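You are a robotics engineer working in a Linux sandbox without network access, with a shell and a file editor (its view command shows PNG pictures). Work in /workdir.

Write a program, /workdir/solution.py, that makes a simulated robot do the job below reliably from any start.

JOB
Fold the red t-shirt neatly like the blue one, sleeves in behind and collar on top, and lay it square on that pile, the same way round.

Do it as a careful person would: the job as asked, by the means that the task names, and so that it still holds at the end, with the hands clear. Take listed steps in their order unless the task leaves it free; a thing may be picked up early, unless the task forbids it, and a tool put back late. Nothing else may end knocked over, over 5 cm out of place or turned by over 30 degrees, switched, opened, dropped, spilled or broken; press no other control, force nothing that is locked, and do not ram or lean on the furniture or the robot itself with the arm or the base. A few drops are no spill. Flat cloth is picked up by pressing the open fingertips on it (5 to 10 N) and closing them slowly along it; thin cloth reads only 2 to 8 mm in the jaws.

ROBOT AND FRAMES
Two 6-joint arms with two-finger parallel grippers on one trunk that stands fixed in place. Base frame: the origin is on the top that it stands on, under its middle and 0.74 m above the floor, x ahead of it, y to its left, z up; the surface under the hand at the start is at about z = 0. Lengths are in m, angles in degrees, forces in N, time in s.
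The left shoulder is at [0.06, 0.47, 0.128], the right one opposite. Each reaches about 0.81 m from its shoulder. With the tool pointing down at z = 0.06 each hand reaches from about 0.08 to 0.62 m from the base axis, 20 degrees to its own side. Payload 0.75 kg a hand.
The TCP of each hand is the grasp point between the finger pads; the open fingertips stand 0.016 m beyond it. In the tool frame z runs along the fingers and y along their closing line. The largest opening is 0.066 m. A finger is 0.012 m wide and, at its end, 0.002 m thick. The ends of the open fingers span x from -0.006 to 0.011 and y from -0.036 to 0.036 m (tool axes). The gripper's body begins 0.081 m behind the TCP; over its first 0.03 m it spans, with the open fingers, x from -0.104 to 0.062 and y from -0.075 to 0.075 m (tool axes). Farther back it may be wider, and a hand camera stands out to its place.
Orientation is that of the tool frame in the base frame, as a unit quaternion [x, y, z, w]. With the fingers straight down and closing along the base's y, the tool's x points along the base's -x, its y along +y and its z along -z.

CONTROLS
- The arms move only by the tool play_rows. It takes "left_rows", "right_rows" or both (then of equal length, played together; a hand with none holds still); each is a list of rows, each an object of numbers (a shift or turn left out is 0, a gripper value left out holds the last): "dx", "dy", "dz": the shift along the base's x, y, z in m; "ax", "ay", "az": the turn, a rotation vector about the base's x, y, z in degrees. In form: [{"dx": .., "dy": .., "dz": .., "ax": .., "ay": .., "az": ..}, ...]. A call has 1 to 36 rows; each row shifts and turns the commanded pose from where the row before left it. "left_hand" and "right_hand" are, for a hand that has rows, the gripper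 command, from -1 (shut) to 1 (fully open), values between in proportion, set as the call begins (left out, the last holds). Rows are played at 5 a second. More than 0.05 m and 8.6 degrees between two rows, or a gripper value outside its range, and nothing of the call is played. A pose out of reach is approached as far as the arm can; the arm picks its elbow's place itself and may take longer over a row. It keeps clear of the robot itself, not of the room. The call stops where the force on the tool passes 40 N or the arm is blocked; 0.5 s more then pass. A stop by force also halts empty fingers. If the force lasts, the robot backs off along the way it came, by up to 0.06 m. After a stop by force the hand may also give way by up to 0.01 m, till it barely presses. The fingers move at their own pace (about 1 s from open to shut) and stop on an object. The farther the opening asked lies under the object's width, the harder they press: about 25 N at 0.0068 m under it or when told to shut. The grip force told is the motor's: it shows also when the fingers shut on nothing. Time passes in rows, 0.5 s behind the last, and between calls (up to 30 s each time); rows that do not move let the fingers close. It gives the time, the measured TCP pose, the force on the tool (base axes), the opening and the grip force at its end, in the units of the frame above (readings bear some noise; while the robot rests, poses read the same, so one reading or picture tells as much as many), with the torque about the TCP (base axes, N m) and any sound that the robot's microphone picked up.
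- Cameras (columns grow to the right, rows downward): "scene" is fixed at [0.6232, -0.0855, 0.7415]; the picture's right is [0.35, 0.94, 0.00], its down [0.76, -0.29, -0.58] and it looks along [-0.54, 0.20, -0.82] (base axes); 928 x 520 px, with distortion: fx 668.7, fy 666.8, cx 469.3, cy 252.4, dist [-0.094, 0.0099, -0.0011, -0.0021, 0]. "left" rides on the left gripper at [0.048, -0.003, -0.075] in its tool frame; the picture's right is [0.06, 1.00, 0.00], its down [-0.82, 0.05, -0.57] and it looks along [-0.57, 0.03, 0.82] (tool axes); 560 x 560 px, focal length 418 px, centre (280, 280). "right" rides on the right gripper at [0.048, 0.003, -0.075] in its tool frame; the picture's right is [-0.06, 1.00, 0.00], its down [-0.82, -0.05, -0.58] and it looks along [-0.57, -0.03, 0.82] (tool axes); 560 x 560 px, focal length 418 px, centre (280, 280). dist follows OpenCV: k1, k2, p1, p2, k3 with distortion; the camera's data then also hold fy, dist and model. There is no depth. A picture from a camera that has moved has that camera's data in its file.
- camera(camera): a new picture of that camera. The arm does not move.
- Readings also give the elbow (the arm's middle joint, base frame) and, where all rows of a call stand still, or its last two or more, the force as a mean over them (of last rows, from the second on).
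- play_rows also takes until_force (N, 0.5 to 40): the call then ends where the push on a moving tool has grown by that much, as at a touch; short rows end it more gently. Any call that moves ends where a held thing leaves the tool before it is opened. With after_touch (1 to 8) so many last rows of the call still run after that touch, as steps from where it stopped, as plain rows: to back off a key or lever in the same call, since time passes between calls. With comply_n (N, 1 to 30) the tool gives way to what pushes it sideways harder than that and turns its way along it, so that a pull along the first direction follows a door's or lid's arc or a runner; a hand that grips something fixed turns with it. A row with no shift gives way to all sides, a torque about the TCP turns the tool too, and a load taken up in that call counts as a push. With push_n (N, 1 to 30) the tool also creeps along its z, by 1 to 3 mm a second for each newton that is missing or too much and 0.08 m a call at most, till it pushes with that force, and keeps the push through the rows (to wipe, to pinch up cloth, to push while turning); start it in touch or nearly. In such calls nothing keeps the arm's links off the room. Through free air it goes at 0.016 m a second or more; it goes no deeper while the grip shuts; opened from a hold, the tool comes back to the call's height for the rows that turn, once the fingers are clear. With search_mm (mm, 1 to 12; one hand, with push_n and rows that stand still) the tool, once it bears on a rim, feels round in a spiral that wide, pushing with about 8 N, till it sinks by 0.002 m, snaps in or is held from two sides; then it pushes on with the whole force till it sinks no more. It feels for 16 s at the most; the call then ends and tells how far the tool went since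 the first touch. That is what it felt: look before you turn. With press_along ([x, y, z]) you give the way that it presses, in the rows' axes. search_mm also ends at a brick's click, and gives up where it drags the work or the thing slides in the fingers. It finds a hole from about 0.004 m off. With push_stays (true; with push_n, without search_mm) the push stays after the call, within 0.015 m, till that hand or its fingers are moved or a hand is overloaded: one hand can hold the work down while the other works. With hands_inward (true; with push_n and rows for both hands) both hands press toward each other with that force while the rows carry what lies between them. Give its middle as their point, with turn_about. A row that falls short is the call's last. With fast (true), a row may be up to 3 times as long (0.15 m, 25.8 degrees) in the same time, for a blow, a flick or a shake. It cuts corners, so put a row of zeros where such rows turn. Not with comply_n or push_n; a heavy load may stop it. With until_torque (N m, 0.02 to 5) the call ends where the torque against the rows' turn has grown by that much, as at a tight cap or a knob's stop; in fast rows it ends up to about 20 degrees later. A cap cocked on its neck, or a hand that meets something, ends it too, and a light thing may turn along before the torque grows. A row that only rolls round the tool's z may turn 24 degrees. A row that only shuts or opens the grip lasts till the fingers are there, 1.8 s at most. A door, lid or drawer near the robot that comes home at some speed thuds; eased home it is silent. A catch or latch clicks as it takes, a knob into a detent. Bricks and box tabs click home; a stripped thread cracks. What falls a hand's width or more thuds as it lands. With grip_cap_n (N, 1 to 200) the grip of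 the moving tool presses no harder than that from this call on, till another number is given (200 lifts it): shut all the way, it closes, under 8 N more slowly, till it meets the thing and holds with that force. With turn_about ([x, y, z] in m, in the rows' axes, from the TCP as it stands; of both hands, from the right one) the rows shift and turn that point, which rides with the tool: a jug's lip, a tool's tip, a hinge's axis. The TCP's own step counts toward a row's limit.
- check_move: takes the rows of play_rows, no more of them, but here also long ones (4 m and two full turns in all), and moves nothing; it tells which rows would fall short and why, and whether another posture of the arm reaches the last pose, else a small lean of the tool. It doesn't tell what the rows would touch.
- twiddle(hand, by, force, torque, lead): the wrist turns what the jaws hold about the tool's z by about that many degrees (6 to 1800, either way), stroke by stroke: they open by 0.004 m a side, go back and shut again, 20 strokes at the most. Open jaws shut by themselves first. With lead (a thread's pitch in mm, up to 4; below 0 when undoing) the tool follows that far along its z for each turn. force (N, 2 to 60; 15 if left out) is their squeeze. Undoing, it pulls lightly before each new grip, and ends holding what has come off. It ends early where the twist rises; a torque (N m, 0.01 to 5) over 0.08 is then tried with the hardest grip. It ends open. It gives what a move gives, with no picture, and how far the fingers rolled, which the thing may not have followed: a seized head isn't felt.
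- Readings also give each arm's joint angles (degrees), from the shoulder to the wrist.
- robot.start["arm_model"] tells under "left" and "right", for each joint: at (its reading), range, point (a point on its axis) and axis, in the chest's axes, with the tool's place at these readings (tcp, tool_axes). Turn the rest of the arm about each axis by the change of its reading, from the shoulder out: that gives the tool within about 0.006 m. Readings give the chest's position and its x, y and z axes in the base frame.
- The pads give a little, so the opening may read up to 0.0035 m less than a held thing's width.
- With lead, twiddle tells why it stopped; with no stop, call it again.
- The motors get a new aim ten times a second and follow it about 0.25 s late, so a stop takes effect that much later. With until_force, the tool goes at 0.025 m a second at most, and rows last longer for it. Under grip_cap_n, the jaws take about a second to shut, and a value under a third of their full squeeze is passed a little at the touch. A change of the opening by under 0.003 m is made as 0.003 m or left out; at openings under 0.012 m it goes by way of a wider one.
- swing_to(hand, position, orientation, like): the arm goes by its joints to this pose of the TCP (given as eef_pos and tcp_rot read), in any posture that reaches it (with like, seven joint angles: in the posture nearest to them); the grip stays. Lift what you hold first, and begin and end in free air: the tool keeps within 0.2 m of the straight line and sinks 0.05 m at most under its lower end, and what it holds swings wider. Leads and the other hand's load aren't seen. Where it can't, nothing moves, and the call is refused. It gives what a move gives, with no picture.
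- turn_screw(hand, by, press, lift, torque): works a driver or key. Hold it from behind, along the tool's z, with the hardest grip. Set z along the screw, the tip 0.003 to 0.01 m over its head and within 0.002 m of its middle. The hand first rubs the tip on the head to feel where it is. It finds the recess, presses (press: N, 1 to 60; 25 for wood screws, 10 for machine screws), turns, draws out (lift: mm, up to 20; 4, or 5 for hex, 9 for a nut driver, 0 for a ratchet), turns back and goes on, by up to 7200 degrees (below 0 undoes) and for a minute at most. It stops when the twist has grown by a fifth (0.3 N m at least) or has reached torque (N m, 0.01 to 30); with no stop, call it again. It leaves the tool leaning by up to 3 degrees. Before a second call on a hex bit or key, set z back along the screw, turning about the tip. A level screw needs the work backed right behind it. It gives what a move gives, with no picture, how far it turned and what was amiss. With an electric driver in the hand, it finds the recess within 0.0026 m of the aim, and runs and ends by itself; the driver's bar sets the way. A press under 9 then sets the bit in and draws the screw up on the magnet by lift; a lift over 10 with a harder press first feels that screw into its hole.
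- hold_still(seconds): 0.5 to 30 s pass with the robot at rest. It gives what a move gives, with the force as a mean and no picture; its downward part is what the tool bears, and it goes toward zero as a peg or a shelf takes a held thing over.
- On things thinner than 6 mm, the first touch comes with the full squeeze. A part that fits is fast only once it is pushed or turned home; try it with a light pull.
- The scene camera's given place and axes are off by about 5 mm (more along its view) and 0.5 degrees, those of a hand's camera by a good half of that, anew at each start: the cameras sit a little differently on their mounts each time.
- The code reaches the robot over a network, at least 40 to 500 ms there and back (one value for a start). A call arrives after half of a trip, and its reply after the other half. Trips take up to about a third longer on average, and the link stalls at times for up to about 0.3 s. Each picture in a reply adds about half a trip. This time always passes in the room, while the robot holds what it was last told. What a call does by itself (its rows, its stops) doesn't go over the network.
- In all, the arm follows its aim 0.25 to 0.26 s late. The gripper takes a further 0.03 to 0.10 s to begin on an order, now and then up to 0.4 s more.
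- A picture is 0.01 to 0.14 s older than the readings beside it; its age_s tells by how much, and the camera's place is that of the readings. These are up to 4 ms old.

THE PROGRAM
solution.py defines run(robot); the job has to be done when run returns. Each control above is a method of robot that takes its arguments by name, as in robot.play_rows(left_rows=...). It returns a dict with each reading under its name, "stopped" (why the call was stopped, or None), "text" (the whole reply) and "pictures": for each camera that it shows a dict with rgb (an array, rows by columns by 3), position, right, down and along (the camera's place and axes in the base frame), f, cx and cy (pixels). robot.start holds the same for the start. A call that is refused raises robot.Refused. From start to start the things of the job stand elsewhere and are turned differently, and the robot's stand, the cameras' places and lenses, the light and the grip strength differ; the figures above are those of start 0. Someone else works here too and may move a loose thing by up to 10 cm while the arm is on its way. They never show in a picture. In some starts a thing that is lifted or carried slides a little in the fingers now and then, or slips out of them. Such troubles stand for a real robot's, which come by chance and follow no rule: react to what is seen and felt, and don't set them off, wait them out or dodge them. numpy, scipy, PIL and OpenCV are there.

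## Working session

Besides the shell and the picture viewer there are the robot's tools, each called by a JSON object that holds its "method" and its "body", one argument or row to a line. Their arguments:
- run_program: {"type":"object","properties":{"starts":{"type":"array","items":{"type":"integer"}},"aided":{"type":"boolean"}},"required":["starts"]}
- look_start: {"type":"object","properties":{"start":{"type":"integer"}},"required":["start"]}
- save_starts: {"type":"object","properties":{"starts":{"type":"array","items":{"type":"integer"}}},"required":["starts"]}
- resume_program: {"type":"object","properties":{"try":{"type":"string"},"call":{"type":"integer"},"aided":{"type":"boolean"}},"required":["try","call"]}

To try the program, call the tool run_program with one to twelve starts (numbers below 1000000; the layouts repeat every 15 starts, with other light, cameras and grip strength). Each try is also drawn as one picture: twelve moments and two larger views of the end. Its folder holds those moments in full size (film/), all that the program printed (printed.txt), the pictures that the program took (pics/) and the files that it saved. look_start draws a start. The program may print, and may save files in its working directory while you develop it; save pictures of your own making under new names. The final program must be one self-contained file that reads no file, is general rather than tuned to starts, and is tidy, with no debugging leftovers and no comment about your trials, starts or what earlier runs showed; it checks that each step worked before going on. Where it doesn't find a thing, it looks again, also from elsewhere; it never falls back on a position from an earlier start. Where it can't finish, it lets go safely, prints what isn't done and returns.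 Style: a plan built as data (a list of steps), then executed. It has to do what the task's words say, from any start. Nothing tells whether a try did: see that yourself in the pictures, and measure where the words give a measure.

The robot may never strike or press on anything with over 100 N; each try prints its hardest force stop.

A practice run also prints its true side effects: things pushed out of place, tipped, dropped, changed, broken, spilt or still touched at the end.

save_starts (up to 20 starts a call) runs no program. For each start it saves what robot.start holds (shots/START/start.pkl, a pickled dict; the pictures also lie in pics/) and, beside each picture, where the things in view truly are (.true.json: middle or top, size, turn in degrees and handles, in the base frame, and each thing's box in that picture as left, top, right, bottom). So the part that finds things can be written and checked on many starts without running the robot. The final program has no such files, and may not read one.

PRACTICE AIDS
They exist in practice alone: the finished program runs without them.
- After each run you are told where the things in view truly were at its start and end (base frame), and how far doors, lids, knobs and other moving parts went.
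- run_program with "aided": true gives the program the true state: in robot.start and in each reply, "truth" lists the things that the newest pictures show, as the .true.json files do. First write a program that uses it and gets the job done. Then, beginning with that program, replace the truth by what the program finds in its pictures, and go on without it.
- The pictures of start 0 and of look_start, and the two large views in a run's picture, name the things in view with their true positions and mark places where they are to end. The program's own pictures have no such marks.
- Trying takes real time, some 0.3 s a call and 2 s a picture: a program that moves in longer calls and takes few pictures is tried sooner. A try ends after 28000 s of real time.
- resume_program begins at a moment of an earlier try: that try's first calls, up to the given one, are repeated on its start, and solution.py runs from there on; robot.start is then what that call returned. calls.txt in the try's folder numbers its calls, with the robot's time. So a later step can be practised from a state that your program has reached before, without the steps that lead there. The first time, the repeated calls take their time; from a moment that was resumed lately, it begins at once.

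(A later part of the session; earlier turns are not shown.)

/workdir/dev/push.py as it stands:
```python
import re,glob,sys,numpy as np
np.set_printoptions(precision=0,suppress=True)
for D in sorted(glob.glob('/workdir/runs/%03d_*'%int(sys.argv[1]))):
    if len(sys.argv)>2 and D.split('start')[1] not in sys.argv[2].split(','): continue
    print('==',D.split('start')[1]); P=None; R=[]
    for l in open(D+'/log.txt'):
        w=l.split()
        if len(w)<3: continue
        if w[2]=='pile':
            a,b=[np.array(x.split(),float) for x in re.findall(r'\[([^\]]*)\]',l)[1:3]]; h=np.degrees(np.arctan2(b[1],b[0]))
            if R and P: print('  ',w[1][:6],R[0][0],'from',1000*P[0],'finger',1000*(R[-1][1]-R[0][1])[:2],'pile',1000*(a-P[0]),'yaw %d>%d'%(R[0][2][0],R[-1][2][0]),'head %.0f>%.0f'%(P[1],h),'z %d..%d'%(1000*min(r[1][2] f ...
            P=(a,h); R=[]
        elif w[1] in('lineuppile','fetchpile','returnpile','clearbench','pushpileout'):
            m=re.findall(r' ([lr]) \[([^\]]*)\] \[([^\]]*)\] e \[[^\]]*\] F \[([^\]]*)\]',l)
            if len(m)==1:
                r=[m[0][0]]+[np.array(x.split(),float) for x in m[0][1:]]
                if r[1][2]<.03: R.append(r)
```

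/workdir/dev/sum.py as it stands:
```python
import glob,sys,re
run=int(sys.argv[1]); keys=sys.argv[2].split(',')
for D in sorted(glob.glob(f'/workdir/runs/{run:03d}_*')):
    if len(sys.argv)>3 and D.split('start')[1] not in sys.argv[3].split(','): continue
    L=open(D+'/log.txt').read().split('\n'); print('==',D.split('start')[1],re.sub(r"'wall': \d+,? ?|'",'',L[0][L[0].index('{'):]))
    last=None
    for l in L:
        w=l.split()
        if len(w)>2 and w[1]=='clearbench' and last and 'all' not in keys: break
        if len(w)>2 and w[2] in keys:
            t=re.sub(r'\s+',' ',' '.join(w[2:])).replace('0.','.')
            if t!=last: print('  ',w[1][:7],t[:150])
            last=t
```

View /workdir/pics/m.png

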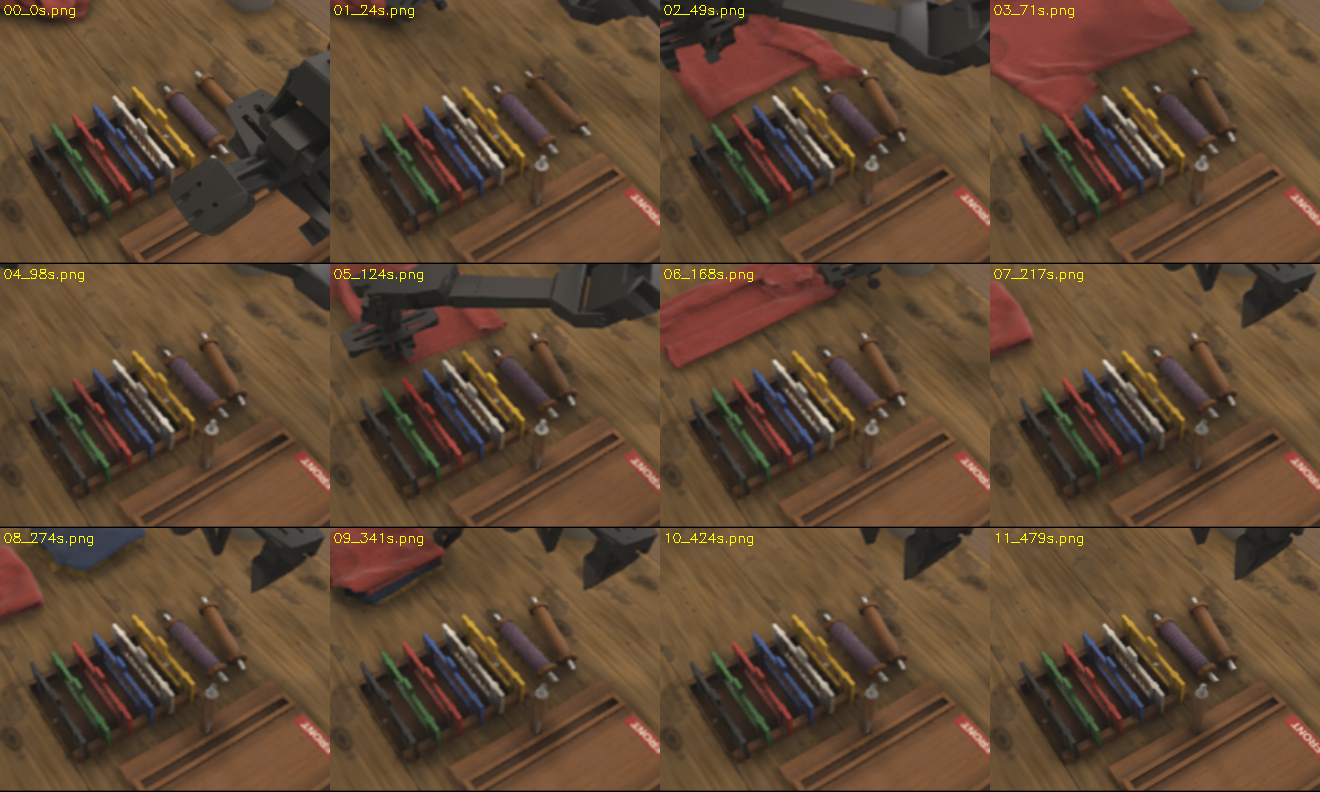

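```bash
cd /workdir && for r in 17 18; do python3 dev/sum.py $r room,all | paste - - | cut -c1-140; done; cat dev/exp2.py | head -50; cd dev; python3 push.py 18
```

```text
== 15 {lax: 1}	   survey room (-.306 .354) [ .34 -.05]
== 16 {lax: 1, slack0: -0.006}	   survey room (-.452 .200) [ .34 -.055]
== 17 {lax: 1, least: 0.04}	   survey room (-.476 .200) [ .34 -.055]
== 18 {lax: 1, slack0: -0.006, arch: 0.85}	   survey room (-.504 .146) [ .34 -.109]
== 19 {lax: 1, slack0: -0.006}	   survey room (-.370 .298) [ .34 -.05]
== 21 {lax: 1}	   survey room (-.202 .442) [.34 .05]
== 22 {lax: 1, slack0: -0.006, least: 0.04}	   survey room (-.518 .144) [ .34 -.111]
== 23 {lax: 1}	   survey room (-.458 .202) [ .34 -.053]
== 25 {lax: 1, slack0: -0.006, arch: 0.85}	   survey room (-.350 .302) [ .34 -.05]
== 26 {lax: 1}	   survey room (-.112 .542) [.34 .138]
== 27 {lax: 1, slack0: -0.006}	   survey room (-.300 .334) [ .34 -.05]
== 29 {lax: 1}	   survey room (-.280 .240) [ .34 -.03]
== 30 {}	   survey room (-.304 .350) [ .34 -.05]
== 31 {}	   survey room (-.454 .204) [ .34 -.051]
== 32 {}	   survey room (-.450 .200) [ .34 -.055]
== 33 {}	   survey room (-.526 .154) [ .34 -.101]
== 35 {}	   survey room (-.468 -.122) [ .34 -.377]
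   survey room (-.500 .142) [ .34 -.113]	== 36 {}
   survey room (-.202 .448) [.34 .05]	== 37 {}
   survey room (-.502 .152) [ .34 -.103]	== 39 {}
   survey room (-.470 .204) [ .34 -.051]	== 40 {}
   survey room (-.354 .304) [ .34 -.05]	== 41 {}
   survey room (-.110 .558) [.34 .14]	== 43 {}
   survey room (-.424 .254) [ .34 -.05]	== 56 {}
   survey room (-.112 .558) [.34 .138]	
def trip(self):
    home = self.pile; note('home', home)
    for goal in (np.array(VAR['to']), home.middle):
        self.push_pile(goal, home.up); self.look_at_pile(goal); T = self.arms.robot.truth
        print('goal', goal, 'seen', self.pile.middle, round(heading(self.pile.up)), *[(T[n]['centre'][:2], T[n].get('turn')) if 'centre' in T[n] else T[n] for n in ('folded blue t-shirt', 'folded yellow t-shirt')])
def probe(self):
    R = 'right'; p0 = np.array([.4, -.2, .1, 90, 20, 35.]); self.arms.play([{R: shifted(p0, up=.1)}], fast=True, step=.07, turn=14)
    for y in (-.15, -.2, -.25):
        for x in (.2, .24, .28):
            r = self.arms.robot.r.check_move(right_rows=[Arms.row(self.arms.pose(R), np.r_[x, y, .07, p0[3:]])]); note('probe', x, y, posture(R, np.r_[x, y, .07, p0[3:]])[0], r['text'][:200].replace('\n', ' '))
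Job.trip = trip; Job.probe = probe
def run(robot):
    spy = Spy(robot); job = Job(spy)
    key = tuple(np.round(robot.start['left_eef_pos'], 4)); s = KEYS.get(key)
    VAR.update(TABLE_OF_VARS.get(s, {})); note('start', s, VAR)
    dev_run(job, ['survey', 'trip'] + ['probe'] * (s == 0))
TABLE_OF_VARS = {0: dict(to=(.32, -.11)), 3: dict(to=(.32, -.11), lean=15), 11: dict(to=(.33, -.40)), 9: dict(to=(.31, -.11), lean=33)}
== 30
   lineup r from [ 385. -386.] finger [-32. 103.] pile [-16.  75.] yaw 90>90 head 1>6 z 6..12 F 5.0
   lineup r from [ 369. -311.] finger [-88. -13.] pile [-71. -10.] yaw 7>0 head 6>6 z 3..13 F 8.0
   fetchp r from [ 298. -321.] finger [-14. 245.] pile [-19. 216.] yaw 97>90 head 6>7 z 9..12 F 5.0
   return r from [ 279. -105.] finger [136.  11.] pile [117.  13.] yaw 7>1 head 7>5 z 7..12 F 5.0
   return l from [396. -92.] finger [   4. -132.] pile [  -3. -119.] yaw -85>-88 head 5>-0 z 6..15 F 10.0
   return r from [ 393. -211.] finger [  -9. -195.] pile [   7. -185.] yaw -90>-89 head -0>0 z 2..13 F 7.0
== 31
   lineup r from [ 335. -532.] finger [-33. 243.] pile [-27. 222.] yaw 92>90 head 1>0 z 6..13 F 5.0
   fetchp r from [ 308. -310.] finger [-14. 233.] pile [-14. 203.] yaw 90>90 head 0>0 z 9..12 F 4.0
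   return r from [ 294. -107.] finger [69. -5.] pile [48. -6.] yaw 0>1 head 0>-5 z 9..12 F 4.0
   return r from [ 342. -113.] finger [  -8. -320.] pile [ -21. -307.] yaw -95>-89 head -5>-3 z 2..14 F 10.0
   return r from [ 321. -420.] finger [   8. -137.] pile [   0. -118.] yaw -92>-88 head -3>-3 z 8..12 F 4.0
== 32
   lineup r from [ 382. -538.] finger [-81. 256.] pile [-62. 228.] yaw 90>90 head 0>0 z 6..12 F 5.0
   fetchp r from [ 320. -310.] finger [-29. 233.] pile [ -2. 205.] yaw 90>90 head 0>3 z 8..12 F 4.0
   return r from [ 318. -105.] finger [94.  7.] pile [70.  1.] yaw 3>0 head 3>-0 z 7..13 F 5.0
   return l from [ 388. -104.] finger [   3. -149.] pile [  -2. -126.] yaw -90>-90 head -0>-3 z 6..17 F 10.0
   return r from [ 386. -230.] finger [   0. -210.] pile [   2. -196.] yaw -94>-90 head -3>-1 z 3..13 F 7.0
   return r from [ 388. -426.] finger [  -7. -132.] pile [  -5. -123.] yaw -91>-90 head -1>-1 z 6..12 F 4.0
== 33
   lineup r from [ 390. -588.] finger [-101.  299.] pile [-79. 270.] yaw 92>90 head 3>4 z 5..13 F 5.0
   fetchp r from [ 311. -318.] finger [-22. 239.] pile [-14. 209.] yaw 94>90 head 4>6 z 9..12 F 5.0
   return r from [ 297. -109.] finger [123.  10.] pile [103.   8.] yaw 7>3 head 6>9 z 7..12 F 5.0
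   return l from [ 400. -101.] finger [  10. -139.] pile [   8. -115.] yaw -81>-83 head 9>7 z 7..16 F 9.0
   return r from [ 408. -216.] finger [  -6. -274.] pile [  27. -260.] yaw -83>-88 head 7>7 z 3..13 F 8.0
   return r from [ 435. -476.] finger [ -13. -135.] pile [   5. -121.] yaw -83>-88 head 7>5 z 4..12 F 6.0
   return r from [ 440. -597.] finger [-73.   4.] pile [-42.  -4.] yaw 6>2 head 5>8 z 2..13 F 10.0
== 35
   lineup r from [ 379. -584.] finger [-84. 301.] pile [-66. 275.] yaw 90>90 head 0>0 z 4..13 F 5.0
   fetchp r from [ 313. -309.] finger [-20. 230.] pile [  1. 202.] yaw 90>90 head 0>1 z 9..12 F 4.0
   return r from [ 314. -107.] finger [94.  4.] pile [63. -5.] yaw 1>0 head 1>-3 z 9..11 F 5.0
   return r from [ 377. -112.] finger [   7. -377.] pile [ -16. -356.] yaw -93>-90 head -3>-4 z 2..16 F 8.0
   return r from [ 361. -468.] finger [  13. -141.] pile [   2. -122.] yaw -94>-90 head -4>-3 z 7..11 F 4.0
== 36
   lineup r from [ 376. -284.] finger [-93.  27.] pile [-82.   1.] yaw 0>0 head 0>8 z 4..12 F 8.0
   fetchp r from [ 294. -283.] finger [-12. 284.] pile [ -7. 261.] yaw 98>90 head 8>4 z 8..12 F 5.0
   return r from [287. -22.] finger [119.   9.] pile [88.  9.] yaw 4>0 head 4>5 z 7..12 F 7.0
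   return l from [375. -13.] finger [  21. -172.] pile [   0. -149.] yaw -85>-90 head 5>-3 z 7..11 F 8.0
   return r from [ 375. -162.] finger [  -5. -147.] pile [   7. -125.] yaw -93>-90 head -3>-0 z 5..16 F 10.0
== 37
   lineup r from [ 381. -582.] finger [-86. 300.] pile [-53. 274.] yaw 90>90 head 0>-4 z 4..13 F 5.0
   lineup r from [ 328. -308.] finger [-43.   6.] pile [-31.   5.] yaw -4>-1 head -4>-6 z 3..12 F 7.0
   fetchp r from [ 297. -303.] finger [  8. 226.] pile [ 10. 202.] yaw 84>90 head -6>-3 z 9..11 F 5.0
   return r from [ 307. -101.] finger [103.  -3.] pile [72. -2.] yaw -2>0 head -3>-3 z 9..13 F 5.0
   return r from [ 379. -103.] finger [   6. -383.] pile [  -9. -365.] yaw -93>-90 head -3>-7 z 0..16 F 9.0
   return r from [ 370. -468.] finger [   2. -138.] pile [  -5. -126.] yaw -96>-90 head -7>-6 z 7..11 F 4.0
   return r from [ 365. -594.] finger [36.  0.] pile [14.  0.] yaw -6>-5 head -6>-5 z 8..11 F 3.0
== 39
   lineup r from [ 333. -532.] finger [-35. 246.] pile [-46. 222.] yaw 91>90 head 1>11 z 6..13 F 5.0
   fetchp r from [ 287. -310.] finger [ -7. 239.] pile [-27. 206.] yaw 102>90 head 11>11 z 9..13 F 4.0
   fetchp r from [ 260. -104.] finger [56. 15.] pile [35. 12.] yaw 11>8 head 11>13 z 8..12 F 4.0
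   return r from [295. -92.] finger [68. 11.] pile [54. 16.] yaw 13>9 head 13>14 z 9..10 F 4.0
   return l from [349. -76.] finger [   3. -215.] pile [   0. -207.] yaw -76>-84 head 14>10 z 5..13 F 7.0
   return r from [ 349. -283.] finger [   9. -137.] pile [   2. -145.] yaw -80>-87 head 10>12 z 16..19 F 16.0
   return r from [ 351. -428.] finger [  17. -109.] pile [  11. -132.] yaw -79>-87 head 12>11 z 28..29 F 14.0
   return r from [ 362. -560.] finger [-28.  48.] pile [-1.  7.] yaw 102>97 head 11>11 z 4..13 F 4.0
   return r from [ 361. -553.] finger [-22.  41.] pile [0. 3.] yaw 101>99 head 11>12 z 4..11 F 5.0
== 40
   lineup r from [ 384. -438.] finger [-58. 152.] pile [-28. 122.] yaw 92>90 head 3>3 z 7..12 F 5.0
   lineup r from [ 355. -316.] finger [-72.   5.] pile [-59.   3.] yaw 1>0 head 1>0 z 2..14 F 6.0
   fetchp r from [ 296. -313.] finger [ -1. 236.] pile [  4. 204.] yaw 90>90 head 0>3 z 10..12 F 4.0
   return r from [ 300. -109.] finger [115.   0.] pile [93. -5.] yaw 3>3 head 3>1 z 8..11 F 4.0
   return l from [ 393. -114.] finger [   5. -156.] pile [   3. -128.] yaw -89>-87 head 1>3 z 8..22 F 10.0
   return r from [ 396. -242.] finger [ -11. -204.] pile [  -7. -196.] yaw -87>-87 head 3>5 z 19..21 F 24.0
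== 41
   lineup r from [ 382. -189.] finger [-100.   27.] pile [-86.   2.] yaw 0>0 head 0>6 z 4..12 F 10.0
   fetchp r from [ 296. -187.] finger [-10. 279.] pile [-25. 253.] yaw 96>90 head 6>11 z 8..12 F 6.0
   clearb l from [270.  67.] finger [141.  19.] pile [104. -11.] yaw 12>-1 head 12>-4 z 5..15 F 6.0
   clearb l from [374.  56.] finger [  12. -152.] pile [  -4. -131.] yaw -94>-90 head -4>-3 z 8..13 F 6.0
   clearb l from [371. -74.] finger [  10. -135.] pile [   3. -121.] yaw -93>-89 head -3>0 z 6..13 F 10.0
== 43
   lineup r from [ 384. -489.] finger [-79. 201.] pile [-59. 172.] yaw 93>90 head 3>6 z 6..13 F 6.0
   fetchp r from [ 325. -317.] finger [-44. 238.] pile [-20. 210.] yaw 96>90 head 6>6 z 7..12 F 5.0
   return r from [ 305. -107.] finger [110.   9.] pile [84. 11.] yaw 7>3 head 6>7 z 8..11 F 6.0
   return l from [389. -96.] finger [  10. -150.] pile [  12. -127.] yaw -83>-85 head 7>7 z 7..16 F 8.0
   return r from [ 401. -223.] finger [  -3. -167.] pile [  13. -157.] yaw -84>-87 head 7>6 z 2..13 F 8.0
   return r from [ 414. -380.] finger [ -18. -133.] pile [ -13. -130.] yaw -84>-88 head 6>14 z 4..13 F 5.0
   return r from [ 401. -510.] finger [-21.  38.] pile [-3.  4.] yaw 104>102 head 14>14 z 3..11 F 5.0
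== 56
   lineup r from [ 383. -190.] finger [-98.  28.] pile [-81.   3.] yaw 0>0 head 0>6 z 4..13 F 11.0
   fetchp r from [ 302. -187.] finger [-16. 278.] pile [-29. 250.] yaw 95>90 head 6>12 z 8..11 F 7.0
   clearb l from [273.  63.] finger [141.  21.] pile [108.  -9.] yaw 12>0 head 12>0 z 6..15 F 5.0
   clearb l from [380.  57.] finger [   7. -149.] pile [  -3. -132.] yaw -92>-90 head -3>-3 z 8..11 F 6.0
   clearb l from [377. -75.] finger [0. 0.] pile [-1.  0.] yaw -48>-48 head -3>-3 z 22..22 F 2.0
   clearb l from [376. -75.] finger [   7. -138.] pile [   4. -122.] yaw -93>-90 head -3>0 z 6..14 F 9.0
```

```bash
cd /workdir/dev; python3 push.py 14; grep -h "SETBACK" ../runs/014_*/log.txt | grep -v "not in its place" | cut -c1-160; cat shove.py
```

```text
== 15
   lineup r from [ 382. -389.] finger [-35. 101.] pile [-33.  71.] yaw 90>90 head 1>8 z 3..7 F 7.0
   lineup r from [ 349. -318.] finger [-62.  -4.] pile [-51.  -3.] yaw 9>5 head 9>9 z 3..9 F 7.0
   fetchp r from [ 298. -321.] finger [-16. 244.] pile [-16. 213.] yaw 99>90 head 9>6 z 3..10 F 5.0
   return r from [ 282. -108.] finger [  98. -176.] pile [  78. -166.] yaw -84>-89 head 6>-1 z 2..12 F 8.0
   return r from [ 360. -274.] finger [  26. -138.] pile [  23. -123.] yaw -91>-89 head -1>-1 z 1..8 F 6.0
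== 16
   lineup r from [ 332. -532.] finger [-32. 245.] pile [-27. 220.] yaw 91>89 head 1>0 z 1..10 F 6.0
   fetchp r from [ 305. -312.] finger [ -7. 231.] pile [-12. 199.] yaw 90>90 head 0>1 z 2..10 F 6.0
   return r from [ 293. -113.] finger [  45. -320.] pile [  38. -306.] yaw -89>-89 head 1>-2 z 2..13 F 7.0
   return r from [ 331. -419.] finger [  -2. -131.] pile [  -6. -116.] yaw -92>-89 head -2>-2 z 2..11 F 6.0
== 17
   lineup r from [ 383. -539.] finger [-89. 247.] pile [-66. 223.] yaw 92>90 head 1>0 z 2..9 F 6.0
   fetchp r from [ 317. -316.] finger [-24. 234.] pile [-18. 209.] yaw 90>90 head 0>4 z 3..10 F 7.0
   return r from [ 299. -107.] finger [ 101. -331.] pile [  91. -314.] yaw -86>-88 head 4>2 z 3..14 F 7.0
   return r from [ 390. -421.] finger [  -5. -138.] pile [   2. -123.] yaw -88>-88 head 2>2 z 2..10 F 7.0
== 18
   lineup r from [ 378. -582.] finger [-83. 292.] pile [-73. 274.] yaw 91>90 head 1>4 z 1..10 F 6.0
   fetchp r from [ 305. -308.] finger [-17. 230.] pile [-18. 208.] yaw 94>90 head 4>4 z 1..8 F 8.0
   return r from [ 287. -100.] finger [ 106. -382.] pile [  91. -359.] yaw -86>-89 head 4>-1 z 1..13 F 10.0
   return r from [ 378. -459.] finger [  -3. -145.] pile [  -1. -121.] yaw -90>-89 head -1>0 z 2..11 F 4.0
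== 19
   lineup r from [ 383. -435.] finger [-54. 146.] pile [-43. 120.] yaw 91>90 head 1>8 z 3..11 F 6.0
   lineup r from [ 339. -315.] finger [-48.  -6.] pile [-41.  -8.] yaw 8>4 head 8>10 z 2..10 F 9.0
   fetchp r from [ 298. -323.] finger [-18. 243.] pile [-17. 217.] yaw 99>90 head 10>9 z 3..10 F 5.0
   return r from [ 281. -106.] finger [ 128. -217.] pile [ 114. -205.] yaw -81>-89 head 9>3 z 1..11 F 9.0
   return r from [ 395. -311.] finger [  -8. -145.] pile [   0. -128.] yaw -87>-89 head 3>4 z 2..10 F 8.0
== 21
   lineup r from [ 388. -286.] finger [-105.   27.] pile [-79.   5.] yaw 2>0 head 3>11 z 3..17 F 10.0
   fetchp r from [ 309. -281.] finger [-14. 101.] pile [-9. 76.] yaw 101>97 head 11>11 z 2..9 F 5.0
   fetchp r from [ 300. -205.] finger [-15. 127.] pile [ -7. 101.] yaw 101>94 head 11>6 z 2..10 F 4.0
   fetchp r from [ 293. -104.] finger [ -8. 100.] pile [ 1. 77.] yaw 97>90 head 6>3 z 2..11 F 10.0
   return l from [294. -27.] finger [ 3. -7.] pile [ 0. -6.] yaw -87>-86 head 3>1 z 3..10 F 10.0
   return l from [294. -33.] finger [  54. -155.] pile [  31. -135.] yaw -89>-88 head 1>-2 z 3..12 F 10.0
   return r from [ 325. -168.] finger [  33. -141.] pile [  39. -118.] yaw -91>-88 head -2>1 z 4..10 F 8.0
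   return r from [ 364. -286.] finger [38. -8.] pile [17.  3.] yaw 1>3 head 1>6 z 3..8 F 10.0
== 22
   lineup r from [ 385. -577.] finger [-90. 295.] pile [-51. 277.] yaw 90>90 head 0>-4 z 1..9 F 5.0
   lineup r from [ 334. -301.] finger [-45.  -2.] pile [-29.   4.] yaw -4>-1 head -4>-6 z 3..12 F 9.0
   fetchp r from [ 305. -297.] finger [ -1. 217.] pile [ 11. 197.] yaw 85>90 head -6>-4 z -1..9 F 8.0
   return r from [ 316. -100.] finger [  75. -384.] pile [  54. -358.] yaw -94>-90 head -4>-9 z 0..15 F 10.0
   return r from [ 370. -458.] finger [   0. -147.] pile [   3. -121.] yaw -99>-90 head -9>-9 z 3..11 F 5.0
== 23
   lineup r from [ 383. -535.] finger [-91. 247.] pile [-65. 223.] yaw 91>90 head 1>1 z 1..10 F 6.0
   fetchp r from [ 318. -312.] finger [-27. 231.] pile [-26. 205.] yaw 91>90 head 1>2 z 1..10 F 8.0
   return r from [ 292. -107.] finger [ 108. -328.] pile [  93. -313.] yaw -88>-89 head 2>-3 z 3..14 F 9.0
   return r from [ 385. -420.] finger [  -8. -138.] pile [  -5. -124.] yaw -92>-89 head -3>-3 z 3..10 F 6.0
== 25
   lineup r from [ 379. -432.] finger [-59. 144.] pile [-38. 130.] yaw 93>90 head 3>0 z 1..7 F 6.0
   lineup r from [ 339. -303.] finger [-46. -13.] pile [-37.  -6.] yaw 2>0 head 3>0 z 0..6 F 9.0
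   fetchp r from [ 302. -309.] finger [ -8. 227.] pile [-12. 202.] yaw 90>90 head 0>1 z 1..9 F 10.0
   return r from [ 290. -107.] finger [  87. -224.] pile [  81. -209.] yaw -89>-88 head 1>-4 z 3..11 F 8.0
   return r from [ 371. -316.] finger [   0. -139.] pile [  11. -118.] yaw -93>-88 head -4>3 z 3..12 F 6.0
== 26
== 27
   lineup r from [ 383. -380.] finger [-97.  31.] pile [-81.   2.] yaw 0>0 head 0>14 z 2..10 F 9.0
   fetchp r from [ 302. -378.] finger [-27. 306.] pile [-15. 279.] yaw 104>90 head 14>3 z 2..9 F 10.0
   return r from [287. -99.] finger [  78. -182.] pile [  56. -160.] yaw -87>-90 head 3>-3 z 4..15 F 11.0
   return r from [ 343. -259.] finger [  35. -141.] pile [  28. -118.] yaw -93>-90 head -3>-2 z 3..9 F 7.0
== 29
   lineup r from [ 384. -481.] finger [-77. 192.] pile [-39. 172.] yaw 92>90 head 1>-1 z 1..10 F 6.0
   lineup r from [ 346. -311.] finger [-58.   4.] pile [-43.   5.] yaw 0>1 head 0>0 z 3..10 F 7.0
   fetchp r from [ 303. -306.] finger [ -7. 223.] pile [ -5. 204.] yaw 90>90 head 0>0 z -3..10 F 3.0
   return r from [ 298. -102.] finger [  97. -281.] pile [  81. -254.] yaw -90>-88 head 0>-4 z 0..14 F 9.0
   return r from [ 379. -356.] finger [  -3. -148.] pile [   1. -125.] yaw -93>-89 head -4>-3 z 3..9 F 6.0
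[1688] lineuppile SETBACK the pile would run into the shirt 
[1727] lineuppile SETBACK the pile would run into the shirt 
[1659] fetchpile SETBACK the pile is not within reach 
[1686] fetchpile SETBACK the pile is not within reach 
[1623] lineuppile SETBACK the pile would run into the shirt 
[1644] lineuppile SETBACK the pile would run into the shirt 
[1643] slideaside SETBACK the shirt is in the pile's way 
[1708] slideaside SETBACK the shirt is in the pile's way 
[1781] slideaside SETBACK the shirt is in the pile's way 
[1977] spread SETBACK the hem does not lie straight 
[2149] spread SETBACK the hem does not lie straight 
[2244] spread SETBACK the hem does not lie straight 
[1658] lineuppile SETBACK the pile would run into the shirt 
from lib import *
import re
np.set_printoptions(precision=0)
for run in sys.argv[1:]:
 for D in sorted(glob.glob('/workdir/runs/%03d_*'%int(run))):
    T={}; o=[]
    P=[l for l in open(D+'/log.txt') if 'fetchpile pile (' in l]
    if not P: continue
    a,b=[np.array(x.split(),float) for x in re.findall(r'\[([^\]]*)\]',P[-1])[1:3]]
    last=None
    for f in sorted(glob.glob(D+'/shot_*pile.pkl'))+glob.glob(D+'/shot_*end.pkl'):
        r=pickle.load(open(f,'rb')); t={x['name'].split()[1]:x for x in r.get('truth') or [] if 'shirt' in x['name']}; T.update(t)
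        tag=f.split('_')[-1][:-4]
        if tag=='fetchpile': est=(1000*(a-T['blue']['centre'][:2]),heading(b)-T['blue']['yaw']-90); B0=np.array(T['blue']['centre'][:2])
        if tag in('nearreturnpile','returnpile','end') and 'merino' in t and 'blue' in t:
            h=t['blue']['yaw']+90; c=np.array(t['blue']['centre'][:2]); R=t['merino']
            if not o: o.append('bluemoved %s'%(1000*(c-B0)))
            s=str(1000*turned(np.array(R['centre'][:2])-c,-h))
            if s!=last: o.append(s)
            last=s
    print(D[-2:],'est-true %s %.0f'%est,*o)
```

```bash
cd /workdir; grep -h "fetchpile\|returnpile" runs/014_start21/log.txt | cut -c1-200 | head -60; grep -n "def rub" -A12 runs/014_start21/solution.py; grep -n "def push_pile" -A32 runs/014_start21/solution.py
```

```text
[1638] fetchpile begin
[1641] fetchpile #146 t241 r [ 0.308 -0.402  0.173] [103  -2   9] e [-8  1 13] F [ 2 -1  1] w66.0 
[1643] fetchpile #147 t243 r [ 0.317 -0.402  0.062] [101  -2  12] e [1 0 2] F [2 2 2] w66.0 
[1644] fetchpile moved 0.000
[1645] fetchpile #149 t244 r [ 0.314 -0.403  0.009] [101  -2  12] e [-2 -1 -1] F [1 1 2] w66.0 
[1646] fetchpile #150 t245 r [ 0.314 -0.403  0.006] [101  -2  12] e [ 1  0 -3] F [1 1 2] w66.0 
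[1647] fetchpile #151 t247 r [ 0.314 -0.403  0.005] [101  -2  12] e [ 0  0 -2] F [0 0 3] w66.0 
[1651] fetchpile #152 t249 r [ 0.3   -0.325  0.004] [98 -2 11] e [-4 -7 -1] F [-3 -5  5] w66.0 
[1654] fetchpile #153 t250 r [ 0.3   -0.302  0.002] [97 -2 11] e [  3 -49  -2] F [ 3  3 -1] w66.0 stopped in row 6 (right hand): the force on the tool passed its limit at 40 N (the readings are from a
[1655] fetchpile #154 t252 r [ 0.302 -0.335  0.094] [97 -3 10] e [-4 -4 -8] F [-1  0 -2] w66.0 
[1657] fetchpile #155 t254 r [ 0.406 -0.237  0.434] [199  31  24] e [ 8 -3  5] F [-3 -3 -6] w66.0 
[1659] fetchpile #156 truth {'corners': [[0.437, -0.088, 0.011], [0.627, -0.122, 0.009], [0.626, 0.051, 0.002], [0.448, 0.073, 0.018]], 'top_z': 0.036, 'own_corners': [[0.588, 0.016, 0.01], [0.58, -0.
[1659] fetchpile slabs (([ 0.296 -0.202] -80.000) ([ 0.307 -0.269] -82.000))
[1659] fetchpile pile ([ 0.3   -0.205] [0.98  0.199] 0.191 0.171)
[1659] fetchpile SETBACK the pile is not within reach 
[1660] fetchpile #157 t256 l [0.323 0.297 0.336] [0 8 0] e [0 0 0] F [0 0 0] w65.4 r [ 0.406 -0.237  0.434] [199  31  24] e [0 1 0] F [-3 -3 -6] w66.0 
[1661] fetchpile #158 t257 l [0.323 0.297 0.336] [0 8 0] e [0 0 0] F [0 0 0] w65.4 r [ 0.406 -0.237  0.434] [199  31  24] e [0 0 0] F [-3 -4 -6] w66.0 
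[1661] fetchpile begin
[1664] fetchpile #159 t259 r [ 0.302 -0.322  0.165] [102  -2  10] e [-2  5  5] F [1 0 3] w66.0 
[1665] fetchpile #160 t261 r [ 0.302 -0.327  0.061] [101  -2  11] e [-2  0  1] F [0 1 1] w66.0 
[1666] fetchpile moved 0.000
[1667] fetchpile #162 t262 r [ 0.305 -0.329  0.01 ] [101  -3  12] e [ 1 -3  0] F [2 1 2] w66.0 
[1668] fetchpile #163 t263 r [ 0.305 -0.329  0.007] [102  -3  12] e [ 0  0 -3] F [0 0 2] w66.0 
[1669] fetchpile #164 t264 r [ 0.305 -0.329  0.005] [102  -3  12] e [ 0  0 -2] F [1 2 3] w66.0 
[1673] fetchpile #165 t267 r [ 0.29  -0.253  0.005] [97 -3 11] e [-3 -7  0] F [-2 -4  1] w66.0 
[1676] fetchpile #166 t269 r [ 0.29  -0.202  0.002] [94 -1 11] e [  4 -18  -3] F [ 1  1 -2] w66.0 stopped in row 6 (right hand): the force on the tool passed its limit at 40 N (the readings are from a
[1678] fetchpile #167 t270 r [ 0.292 -0.234  0.094] [94 -2 10] e [-4 -2 -9] F [ 0  0 -3] w66.0 
[1682] fetchpile #168 t274 r [ 0.351 -0.167  0.433] [-118   29   33] e [9 2 3] F [-2 -4 -4] w66.0 
[1683] fetchpile #169 truth {'corners': [[0.437, -0.088, 0.011], [0.627, -0.122, 0.009], [0.626, 0.051, 0.002], [0.448, 0.073, 0.018]], 'top_z': 0.036, 'own_corners': [[0.588, 0.016, 0.01], [0.58, -0.
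[1683] fetchpile slabs (([ 0.292 -0.102] -84.000) ([ 0.298 -0.103] -84.000))
[1685] fetchpile #170 t276 r [ 0.225 -0.085  0.435] [-98  22  53] e [2 4 2] F [2 4 4] w66.0 
[1686] fetchpile #171 truth {'corners': [[0.437, -0.088, 0.011], [0.627, -0.122, 0.009], [0.626, 0.051, 0.002], [0.448, 0.073, 0.018]], 'top_z': 0.036, 'own_corners': [[0.588, 0.016, 0.01], [0.58, -0.
[1686] fetchpile slabs (([ 0.292 -0.102] -84.000) ([ 0.298 -0.103] -84.000))
[1686] fetchpile pile ([ 0.293 -0.104] [0.994 0.113] 0.191 0.172)
[1686] fetchpile SETBACK the pile is not within reach 
[1687] fetchpile #172 t277 l [0.323 0.297 0.336] [0 8 0] e [0 0 0] F [ 0 -1 -1] w65.4 r [ 0.226 -0.085  0.435] [-98  23  53] e [0 0 0] F [3 3 4] w66.0 
[1688] fetchpile #173 t278 l [0.323 0.297 0.336] [0 8 0] e [0 0 0] F [-1  0  0] w65.4 r [ 0.226 -0.085  0.435] [-98  23  53] e [0 0 0] F [3 3 4] w66.0 
[1688] fetchpile begin
[1691] fetchpile #174 t283 r [ 0.286 -0.228  0.167] [96 -2 10] e [-5 -3  7] F [0 1 2] w66.0 
[1693] fetchpile #175 t284 r [ 0.291 -0.225  0.061] [97 -1 11] e [-1  0  1] F [0 2 2] w66.0 
[1695] fetchpile #176 t285 r [ 0.291 -0.225  0.011] [97 -2 12] e [-1 -1  1] F [0 1 2] w66.0 
[1696] fetchpile #177 t287 r [ 0.291 -0.225  0.008] [97 -2 12] e [ 0  0 -3] F [0 1 2] w66.0 
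[1697] fetchpile #178 t288 r [ 0.292 -0.225  0.006] [97 -2 12] e [ 1  0 -3] F [1 1 3] w66.0 
[1698] fetchpile #179 t289 r [ 0.291 -0.225  0.003] [97 -2 12] e [ 0  0 -3] F [0 1 4] w66.0 
[1699] fetchpile #180 t290 r [ 0.292 -0.225  0.002] [97 -2 12] e [ 0  0 -1] F [ 0 -1  9] w66.0 
[1702] fetchpile #181 t292 r [ 0.284 -0.172  0.006] [93 -1 12] e [-1 -8  4] F [-2 -4  0] w66.0 
[1705] fetchpile #182 t294 r [ 0.283 -0.125  0.002] [90  0 12] e [ 2 -3 -4] F [ -4 -10   5] w66.0 
[1707] fetchpile #183 t295 r [ 0.281 -0.147  0.091] [90 -1 11] e [ -6   8 -11] F [-1  0 -2] w66.0 
[1711] fetchpile #184 t299 r [ 0.191 -0.068  0.433] [-92  15  52] e [9 7 1] F [ 1 -1 -3] w66.0 
[1712] fetchpile #185 truth {'corners': [[0.437, -0.088, 0.011], [0.627, -0.122, 0.009], [0.626, 0.051, 0.002], [0.448, 0.073, 0.018]], 'top_z': 0.036, 'own_corners': [[0.588, 0.016, 0.01], [0.58, -0.
[1712] fetchpile slabs (([ 0.294 -0.025] -88.000) ([ 0.298 -0.103] -84.000))
[1712] fetchpile pile ([ 0.294 -0.027] [0.998 0.061] 0.192 0.172)
[1880] returnpile begin
[1884] returnpile #207 t330 r [ 0.328 -0.294  0.336] [0 8 0] e [-1  6  6] F [4 2 5] w66.0 
[1888] returnpile #208 t334 l [0.251 0.093 0.164] [-86   0 -11] e [4 3 4] F [0 0 0] w66.0 
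[1889] returnpile #209 t336 l [0.25  0.091 0.059] [-87   1 -11] e [ 3  1 -1] F [ 0 -1  2] w66.0 
[1890] returnpile moved 0.000
[1891] returnpile #211 t337 l [0.246 0.09  0.01 ] [-87   1 -12] e [-2  0  0] F [1 0 2] w66.0 
[1892] returnpile #212 t338 l [0.246 0.089 0.006] [-87   1 -12] e [ 0 -1 -4] F [1 0 2] w66.0 
[1894] returnpile #213 t340 l [0.245 0.089 0.003] [-87   1 -12] e [-1  0 -3] F [1 0 2] w66.0 
539:    def rub(self, route, push):
540-        """Sets the fingertips down at the route's start and takes them along it with that push."""
541-        self.press(route[0], push)
542-        for poses in route[1:]:
543-            poses = {hand: shifted(pose, up=self.pose(hand)[2] - pose[2]) for hand, pose in poses.items()}
544-            self.play([poses], step=0.012, push_n=push, press_along=[0, 0, -1])
545-            expect(all(np.linalg.norm((self.pose(hand) - poses[hand])[:2]) < 0.03 for hand in poses), "the fingers are stuck")
546-
547-    def let_go(self, hands, ahead, opening=0.02):
548-        """Opens a little and wipes the pinched ridge flat on the way out."""
549-        self.play([self.moved(hands)], opening=opening)
550-        self.play([self.moved(hands, ahead * VAR.get("wipe", 0.03), VAR.get("wipeup", 0.012)), self.moved(hands, ahead * 0.05, 0.08)], step=VAR.get("wipestep", 0.045))
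551-
877:    def push_pile(self, goal, up):
878-        """Slides the pile by its lowest shirt toward a goal, as far as one hand can with its fingertips leading."""
879-        pile = self.pile
880-        quarter = round(heading(turned(goal - pile.middle, -heading(pile.up))) / 90)
881-        ahead, behind = turned(pile.up, 90 * quarter), (pile.length, pile.width)[quarter % 2] / 2 + 0.014
882-        travel, aside = turned(goal - pile.middle, -heading(ahead))
883-        course = turned((1, np.clip(1.15 * aside / travel, -0.4, 0.4)), heading(ahead))
884-        spin = np.clip(wrap(heading(up) - heading(pile.up)), -100 * travel, 100 * travel)
885-
886-        def stroke(hand):
887-            yaw = heading(ahead) if quarter % 2 else yaws_for(hand, pile.middle - ahead * behind, heading(ahead) + 90)[0]
888-            with contextlib.suppress(Trouble):
889-                for part in np.linspace(0, 1, 2 + int(travel / 0.07)):
890-                    spot = pile.middle + course * travel * part - turned(course * behind + ahead * 0.02 * (part == 0), spin * part)
891-                    pose = pinch_pose(hand, spot, yaw + spin * part, 12 * (way(yaw) @ ahead), leeway=0)
892-                    expect(pose[4:] @ ahead > -4, "the fingertips would not lead")
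893-                    yield {hand: pose}
894-
895-        route = max((list(stroke(hand)) for hand in sorted(HANDS, key=lambda hand: -SIDE[hand] * goal[1])), key=len)
896-        expect(len(route) > 1, "no hand gets behind the pile")
897-        hands = list(route[0])
898-        self.arms.park([hand for hand in HANDS if hand not in hands])
899-        with contextlib.suppress(Trouble):
900-            self.approach(self.pile_top, route[0], WIDE_OPEN)
901-            self.arms.rub(route, 2)
902-        reached = self.arms.pose(*hands)[:2] + course * behind
903-        self.arms.play([self.arms.moved(hands, -ahead * 0.02, 0.012), self.arms.moved(hands, -ahead * 0.03, 0.1)])
904-        self.look_at_pile(reached)
905-
906-    # ------------------------------------------------------------ steps
907-
908-    def survey(self):
909-        first = [self.arms.view(camera, picture) for camera, picture in self.arms.robot.start["pictures"].items()]
```

```bash
cd /workdir; grep -h "returnpile" runs/018_start40/log.txt | cut -c1-170; grep -h "returnpile" runs/018_start39/log.txt | cut -c1-170 | sed -n 10,50p
```

```text
[2683] returnpile begin
[2687] returnpile #198 t372 l [0.326 0.303 0.343] [ 1  8 -1] e [-3  4 13] F [0 0 2] w65.9 
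[2690] returnpile #199 t375 r [ 0.169 -0.11   0.165] [ 2 11  1] e [ 0 -1  5] F [0 0 2] w65.9 
[2691] returnpile #200 t376 r [ 0.17  -0.113  0.061] [ 3 12  0] e [ 1 -3  1] F [0 0 2] w65.9 
[2692] returnpile moved 0.000
[2695] returnpile #202 t380 r [ 0.169 -0.109  0.01 ] [ 3 12  1] e [-1  0 -1] F [1 1 2] w65.9 
[2695] returnpile #203 t380 r [ 0.171 -0.11   0.01 ] [ 3 12  1] e [ 1  0 -1] F [1 0 1] w65.9 
[2699] returnpile #204 t382 r [ 0.188 -0.113  0.008] [ 3 12  0] e [-5 -3 -3] F [-2 -4  0] w65.9 
[2715] returnpile #205 t384 r [ 0.212 -0.108  0.011] [ 3 12  1] e [-3  1  0] F [-2 -4  1] w65.9 
[2749] returnpile #206 t386 r [ 0.237 -0.109  0.011] [ 3 12  1] e [0 0 0] F [-2 -3  1] w65.9 
[2780] returnpile #207 t387 r [ 0.261 -0.108  0.01 ] [ 3 12  1] e [ 0  1 -1] F [-3 -4  1] w65.9 
[2820] returnpile #208 t389 r [ 0.284 -0.109  0.011] [ 3 12  1] e [0 0 0] F [-4 -4  0] w65.9 
[2836] returnpile #209 t390 r [ 0.261 -0.111  0.102] [ 2 12 -1] e [ 7 -1 -9] F [ 1  0 -2] w65.9 
[2842] returnpile #210 t395 r [ 0.271 -0.104  0.432] [223  30  47] e [-1 10  0] F [ 0  0 -2] w65.9 
[2851] returnpile #212 t401 r [ 0.352 -0.173  0.442] [-118   46   49] e [ 2 -1  6] F [2 3 3] w65.9 
[2852] returnpile pile ([ 0.393 -0.114] [1.    0.012] 0.199 0.181)
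[2852] returnpile home [0.009 0.324] -1.820
[2852] returnpile SETBACK the pile is not in its place 
[2854] returnpile #214 t403 l [0.326 0.304 0.34 ] [1 7 0] e [0 0 0] F [0 0 1] w65.9 r [ 0.352 -0.173  0.442] [-118   46   49] e [ 0 -1  0] F [3 2 3] w65.9 
[2855] returnpile #215 t404 l [0.326 0.304 0.34 ] [1 7 0] e [0 0 0] F [0 0 0] w65.9 r [ 0.352 -0.173  0.442] [-118   46   49] e [0 0 0] F [3 2 2] w65.9 
[2855] returnpile begin
[2860] returnpile #216 t407 r [ 0.325 -0.301  0.335] [0 8 0] e [-4 -1  5] F [-3 -1 -3] w65.9 
[2865] returnpile #217 t410 l [0.392 0.01  0.153] [-89   0 -12] e [-1  3 -7] F [-6  7 -3] w65.9 
[2866] returnpile #218 t411 l [0.395 0.007 0.064] [-89   0 -12] e [2 1 4] F [ 2 -1  1] w65.9 
[2868] returnpile moved 0.000
[2871] returnpile #220 t414 l [0.394 0.007 0.012] [-89   0 -12] e [0 0 1] F [ 1 -1  2] w65.9 
[2872] returnpile #221 t415 l [0.391 0.008 0.008] [-90   0 -12] e [-2  2 -3] F [-3  4  0] w65.9 
[2878] returnpile #222 t417 l [ 0.392 -0.023  0.008] [-90   0 -15] e [-1  1 -3] F [-5  6  0] w65.9 
[2900] returnpile #223 t419 l [ 0.396 -0.052  0.011] [-89   1 -20] e [3 2 0] F [-2  6  1] w65.9 
[2927] returnpile #224 t421 l [ 0.394 -0.082  0.011] [-88   1 -24] e [2 1 0] F [-4 10  2] w65.9 
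[2948] returnpile #225 t422 l [ 0.394 -0.109  0.016] [-88   1 -31] e [ 2 -3  5] F [1 0 2] w65.9 
[2967] returnpile #226 t424 l [ 0.392 -0.123  0.012] [-89   1 -35] e [1 5 1] F [-4  5 -1] w65.9 stopped in row 2 (left hand): the force on the tool changed by as much as 
[2984] returnpile #227 t426 l [ 0.399 -0.149  0.022] [-87   3 -43] e [ 8  3 11] F [-6  9  3] w65.9 
[2992] returnpile #228 t427 l [ 0.391 -0.126  0.098] [-87   1 -42] e [ -8  -7 -24] F [ 1 -1 -2] w65.9 
[2996] returnpile #229 t430 l [0.337 0.295 0.36 ] [-2 12  2] e [ 6 -5 30] F [ 3 -2  4] w65.9 
[3000] returnpile #230 t434 r [ 0.353 -0.174  0.426] [-120   34   33] e [ 4  0 -4] F [3 2 3] w65.9 
[3002] returnpile pile ([ 0.396 -0.242] [0.998 0.059] 0.199 0.181)
[3002] returnpile home [0.013 0.196] 0.902
[3002] returnpile SETBACK the pile is not in its place 
[3004] returnpile #232 t435 l [0.337 0.297 0.36 ] [-1 12  2] e [0 0 0] F [ 3 -2  2] w65.9 r [ 0.353 -0.174  0.426] [-120   34   33] e [0 0 0] F [2 2 3] w65.9 
[3005] returnpile #233 t436 l [0.336 0.297 0.36 ] [-1 12  2] e [0 0 0] F [ 3 -2  3] w65.9 r [ 0.353 -0.174  0.426] [-120   34   33] e [0 0 0] F [2 2 2] w65.9 
[3005] returnpile begin
[3008] returnpile #234 t438 r [ 0.398 -0.126  0.162] [-86   0 -11] e [-5 -5  2] F [-5 -6 -3] w65.9 
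[3010] returnpile #235 t440 r [ 0.405 -0.12   0.064] [-86   1 -12] e [1 0 4] F [1 0 0] w65.9 
[3014] returnpile #236 t443 r [ 0.403 -0.121  0.019] [-87   1 -12] e [0 0 8] F [ 2  1 15] w65.9 
[3018] returnpile #237 t444 r [ 0.403 -0.121  0.019] [-87   1 -12] e [0 0 8] F [-4 -7 19] w65.9 
[3032] returnpile #238 t445 r [ 0.403 -0.123  0.021] [-86   3 -10] e [ 0 27 10] F [-3 -4 -1] w65.9 stopped in row 3 (right hand): the force on the tool changed by as much
[3078] returnpile #239 t448 r [ 0.397 -0.163  0.02 ] [-86   2 -11] e [-5 16  7] F [ 3 10  7] w65.8 
[3120] returnpile #240 t451 r [ 0.4   -0.204  0.019] [-87   1 -12] e [0 5 4] F [ 2 10 10] w65.9 
[3161] returnpile #241 t453 r [ 0.4   -0.226  0.019] [-87   1 -12] e [2 4 4] F [ 2 10 15] w65.9 
[3216] returnpile #242 t455 r [ 0.399 -0.247  0.02 ] [-87   2 -11] e [2 5 5] F [ 3 12 18] w65.8 
[3283] returnpile #243 t457 r [ 0.397 -0.269  0.019] [-87   1 -11] e [2 5 4] F [ 4 15 24] w65.8 
[3327] returnpile #244 t459 r [ 0.396 -0.287  0.02 ] [-87   2 -11] e [2 8 5] F [0 0 1] w65.8 stopped in row 2 (right hand): the force on the tool changed by as much as wa
[3346] returnpile #245 t461 r [ 0.392 -0.304  0.021] [-86   2 -11] e [ 0 14  6] F [2 7 6] w65.9 
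[3368] returnpile #246 t463 r [ 0.392 -0.325  0.021] [-87   2 -11] e [ 2 15  6] F [-1 -3  2] w65.9 stopped in row 3 (right hand): the force on the tool changed by as much
[3370] returnpile #247 t464 r [ 0.395 -0.294  0.112] [-88   1 -12] e [ 1  1 -9] F [ 1  0 -2] w65.9 
[3373] returnpile #248 t466 r [ 0.439 -0.298  0.436] [-141   35   14] e [2 6 7] F [-3 -2 -4] w65.9 
[3375] returnpile pile ([ 0.389 -0.438] [0.995 0.095] 0.199 0.181)
[3375] returnpile home [ 0.005 -0.   ] 2.957
[3379] returnpile #250 t470 r [ 0.334 -0.301  0.332] [-1  8  0] e [ 4 -1  2] F [4 2 3] w65.9 
[2672] returnpile #194 t400 r [ 0.231 -0.082  0.01 ] [ 9 12  2] e [-1  0 -1] F [-2 -4  1] w65.8 
[2686] returnpile #195 t402 r [ 0.209 -0.089  0.101] [ 9 12  1] e [  7  -1 -10] F [-1  0 -2] w65.8 
[2689] returnpile #196 t405 r [ 0.229 -0.083  0.433] [-99  25  51] e [1 9 0] F [ 0  0 -2] w65.8 
[2691] returnpile pile ([ 0.349 -0.076] [0.968 0.25 ] 0.197 0.178)
[2691] returnpile home [0.016 0.456] 13.458
[2691] returnpile SETBACK the pile is not in its place 
[2693] returnpile #198 t407 l [0.328 0.305 0.341] [0 7 0] e [0 0 0] F [0 0 0] w65.8 r [ 0.229 -0.082  0.435] [-97  25  51] e [0 0 2] F [-1  0 -2] w65.8 
[2695] returnpile #199 t408 l [0.328 0.305 0.341] [0 7 0] e [0 0 0] F [0 0 0] w65.8 r [ 0.229 -0.082  0.436] [-96  25  51] e [0 0 1] F [-1  0 -2] w65.8 
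[2695] returnpile begin
[2699] returnpile #200 t411 r [ 0.328 -0.302  0.338] [0 7 1] e [-1 -3  8] F [-2 -2 -3] w65.8 
[2701] returnpile #201 t414 l [0.346 0.052 0.154] [-75   2 -11] e [-4  5 -6] F [-3  5 -2] w65.8 
[2703] returnpile #202 t415 l [0.351 0.047 0.066] [-76   3 -12] e [ 0 -1  6] F [ 1 -1  1] w65.8 
[2705] returnpile moved 0.007
[2709] returnpile #204 t418 l [0.351 0.046 0.009] [-76   3 -12] e [ 1 -1 -2] F [0 0 2] w65.8 
[2710] returnpile #205 t419 l [0.349 0.049 0.008] [-76   3 -12] e [-1  1 -3] F [-2  1  1] w65.8 
[2730] returnpile #206 t422 l [0.353 0.021 0.011] [-76   3 -11] e [1 4 0] F [-3  6  1] w65.8 
[2775] returnpile #207 t424 l [ 0.356 -0.012  0.009] [-77   3 -12] e [ 2  0 -2] F [-3  6  0] w65.8 
[2805] returnpile #208 t426 l [ 0.358 -0.041  0.011] [-78   3 -12] e [1 1 0] F [-4  7 -1] w65.8 
[2827] returnpile #209 t428 l [ 0.358 -0.065  0.012] [-79   3 -16] e [1 0 1] F [-3  7  2] w65.8 
[2846] returnpile #210 t429 l [ 0.36  -0.088  0.013] [-80   3 -20] e [3 0 2] F [-2  7  1] w65.8 
[2868] returnpile #211 t431 l [ 0.359 -0.111  0.013] [-81   4 -24] e [2 0 2] F [-2  7  5] w65.8 
[2887] returnpile #212 t433 l [ 0.357 -0.137  0.013] [-82   5 -31] e [ 0 -3  2] F [1 1 4] w65.8 
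[2903] returnpile #213 t434 l [ 0.354 -0.157  0.013] [-83   4 -38] e [-3 -1  2] F [-2  6  7] w65.8 
[2918] returnpile #214 t436 l [ 0.354 -0.169  0.005] [-84   4 -41] e [-3  9 -6] F [ 1  0 -1] w65.8 stopped in row 2 (left hand): the force on the tool changed by as much 
[2919] returnpile #215 t438 l [ 0.351 -0.142  0.099] [-84   4 -41] e [-2 -2 -6] F [ 0  0 -2] w65.8 
[2922] returnpile #216 t440 l [0.339 0.29  0.355] [-1 12  2] e [  9 -11  24] F [ 3 -3  2] w65.8 
[2925] returnpile #217 t444 r [ 0.31  -0.144  0.424] [-113   25   31] e [ 0 -1 -5] F [-1 -2 -2] w65.8 
[2927] returnpile pile ([ 0.349 -0.283] [0.983 0.181] 0.197 0.178)
[2927] returnpile home [0.015 0.249] 9.452
[2927] returnpile SETBACK the pile is not in its place 
[2929] returnpile #219 t446 l [0.338 0.291 0.355] [-1 12  2] e [0 0 0] F [ 3 -1  2] w65.8 r [ 0.311 -0.144  0.425] [-113   25   31] e [1 1 1] F [ 0 -1  0] w65.8 
[2930] returnpile #220 t447 l [0.338 0.291 0.355] [-1 12  2] e [0 0 0] F [ 2 -2  2] w65.8 r [ 0.311 -0.143  0.425] [-113   25   32] e [0 0 0] F [-1 -1 -1] w65.8 
[2930] returnpile begin
[2934] returnpile #221 t449 r [ 0.35  -0.163  0.162] [-79   1 -11] e [-4 -2  2] F [-3 -4 -2] w65.8 
[2936] returnpile #222 t450 r [ 0.357 -0.161  0.062] [-80   2 -12] e [3 0 2] F [1 0 1] w65.8 
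[2951] returnpile #223 t453 r [ 0.354 -0.163  0.016] [-80   2 -12] e [ 0 -2  5] F [0 0 9] w66.1 
[2956] returnpile #224 t454 r [ 0.354 -0.163  0.016] [-80   2 -12] e [ 0 -2  5] F [-3 -4 16] w66.1 
[2968] returnpile #225 t456 r [ 0.353 -0.164  0.018] [-80   4 -10] e [-3 25  7] F [-3 -4  0] w65.8 stopped in row 2 (right hand): the force on the tool changed by as much
[3014] returnpile #226 t459 r [ 0.356 -0.207  0.017] [-82   2 -11] e [-2 12  4] F [2 6 6] w65.8 
[3052] returnpile #227 t462 r [ 0.361 -0.248  0.017] [-84   1 -12] e [1 1 4] F [1 7 7] w65.8 
[3082] returnpile #228 t464 r [ 0.363 -0.265  0.017] [-85   2 -11] e [1 6 4] F [ 2  9 12] w65.8 
```

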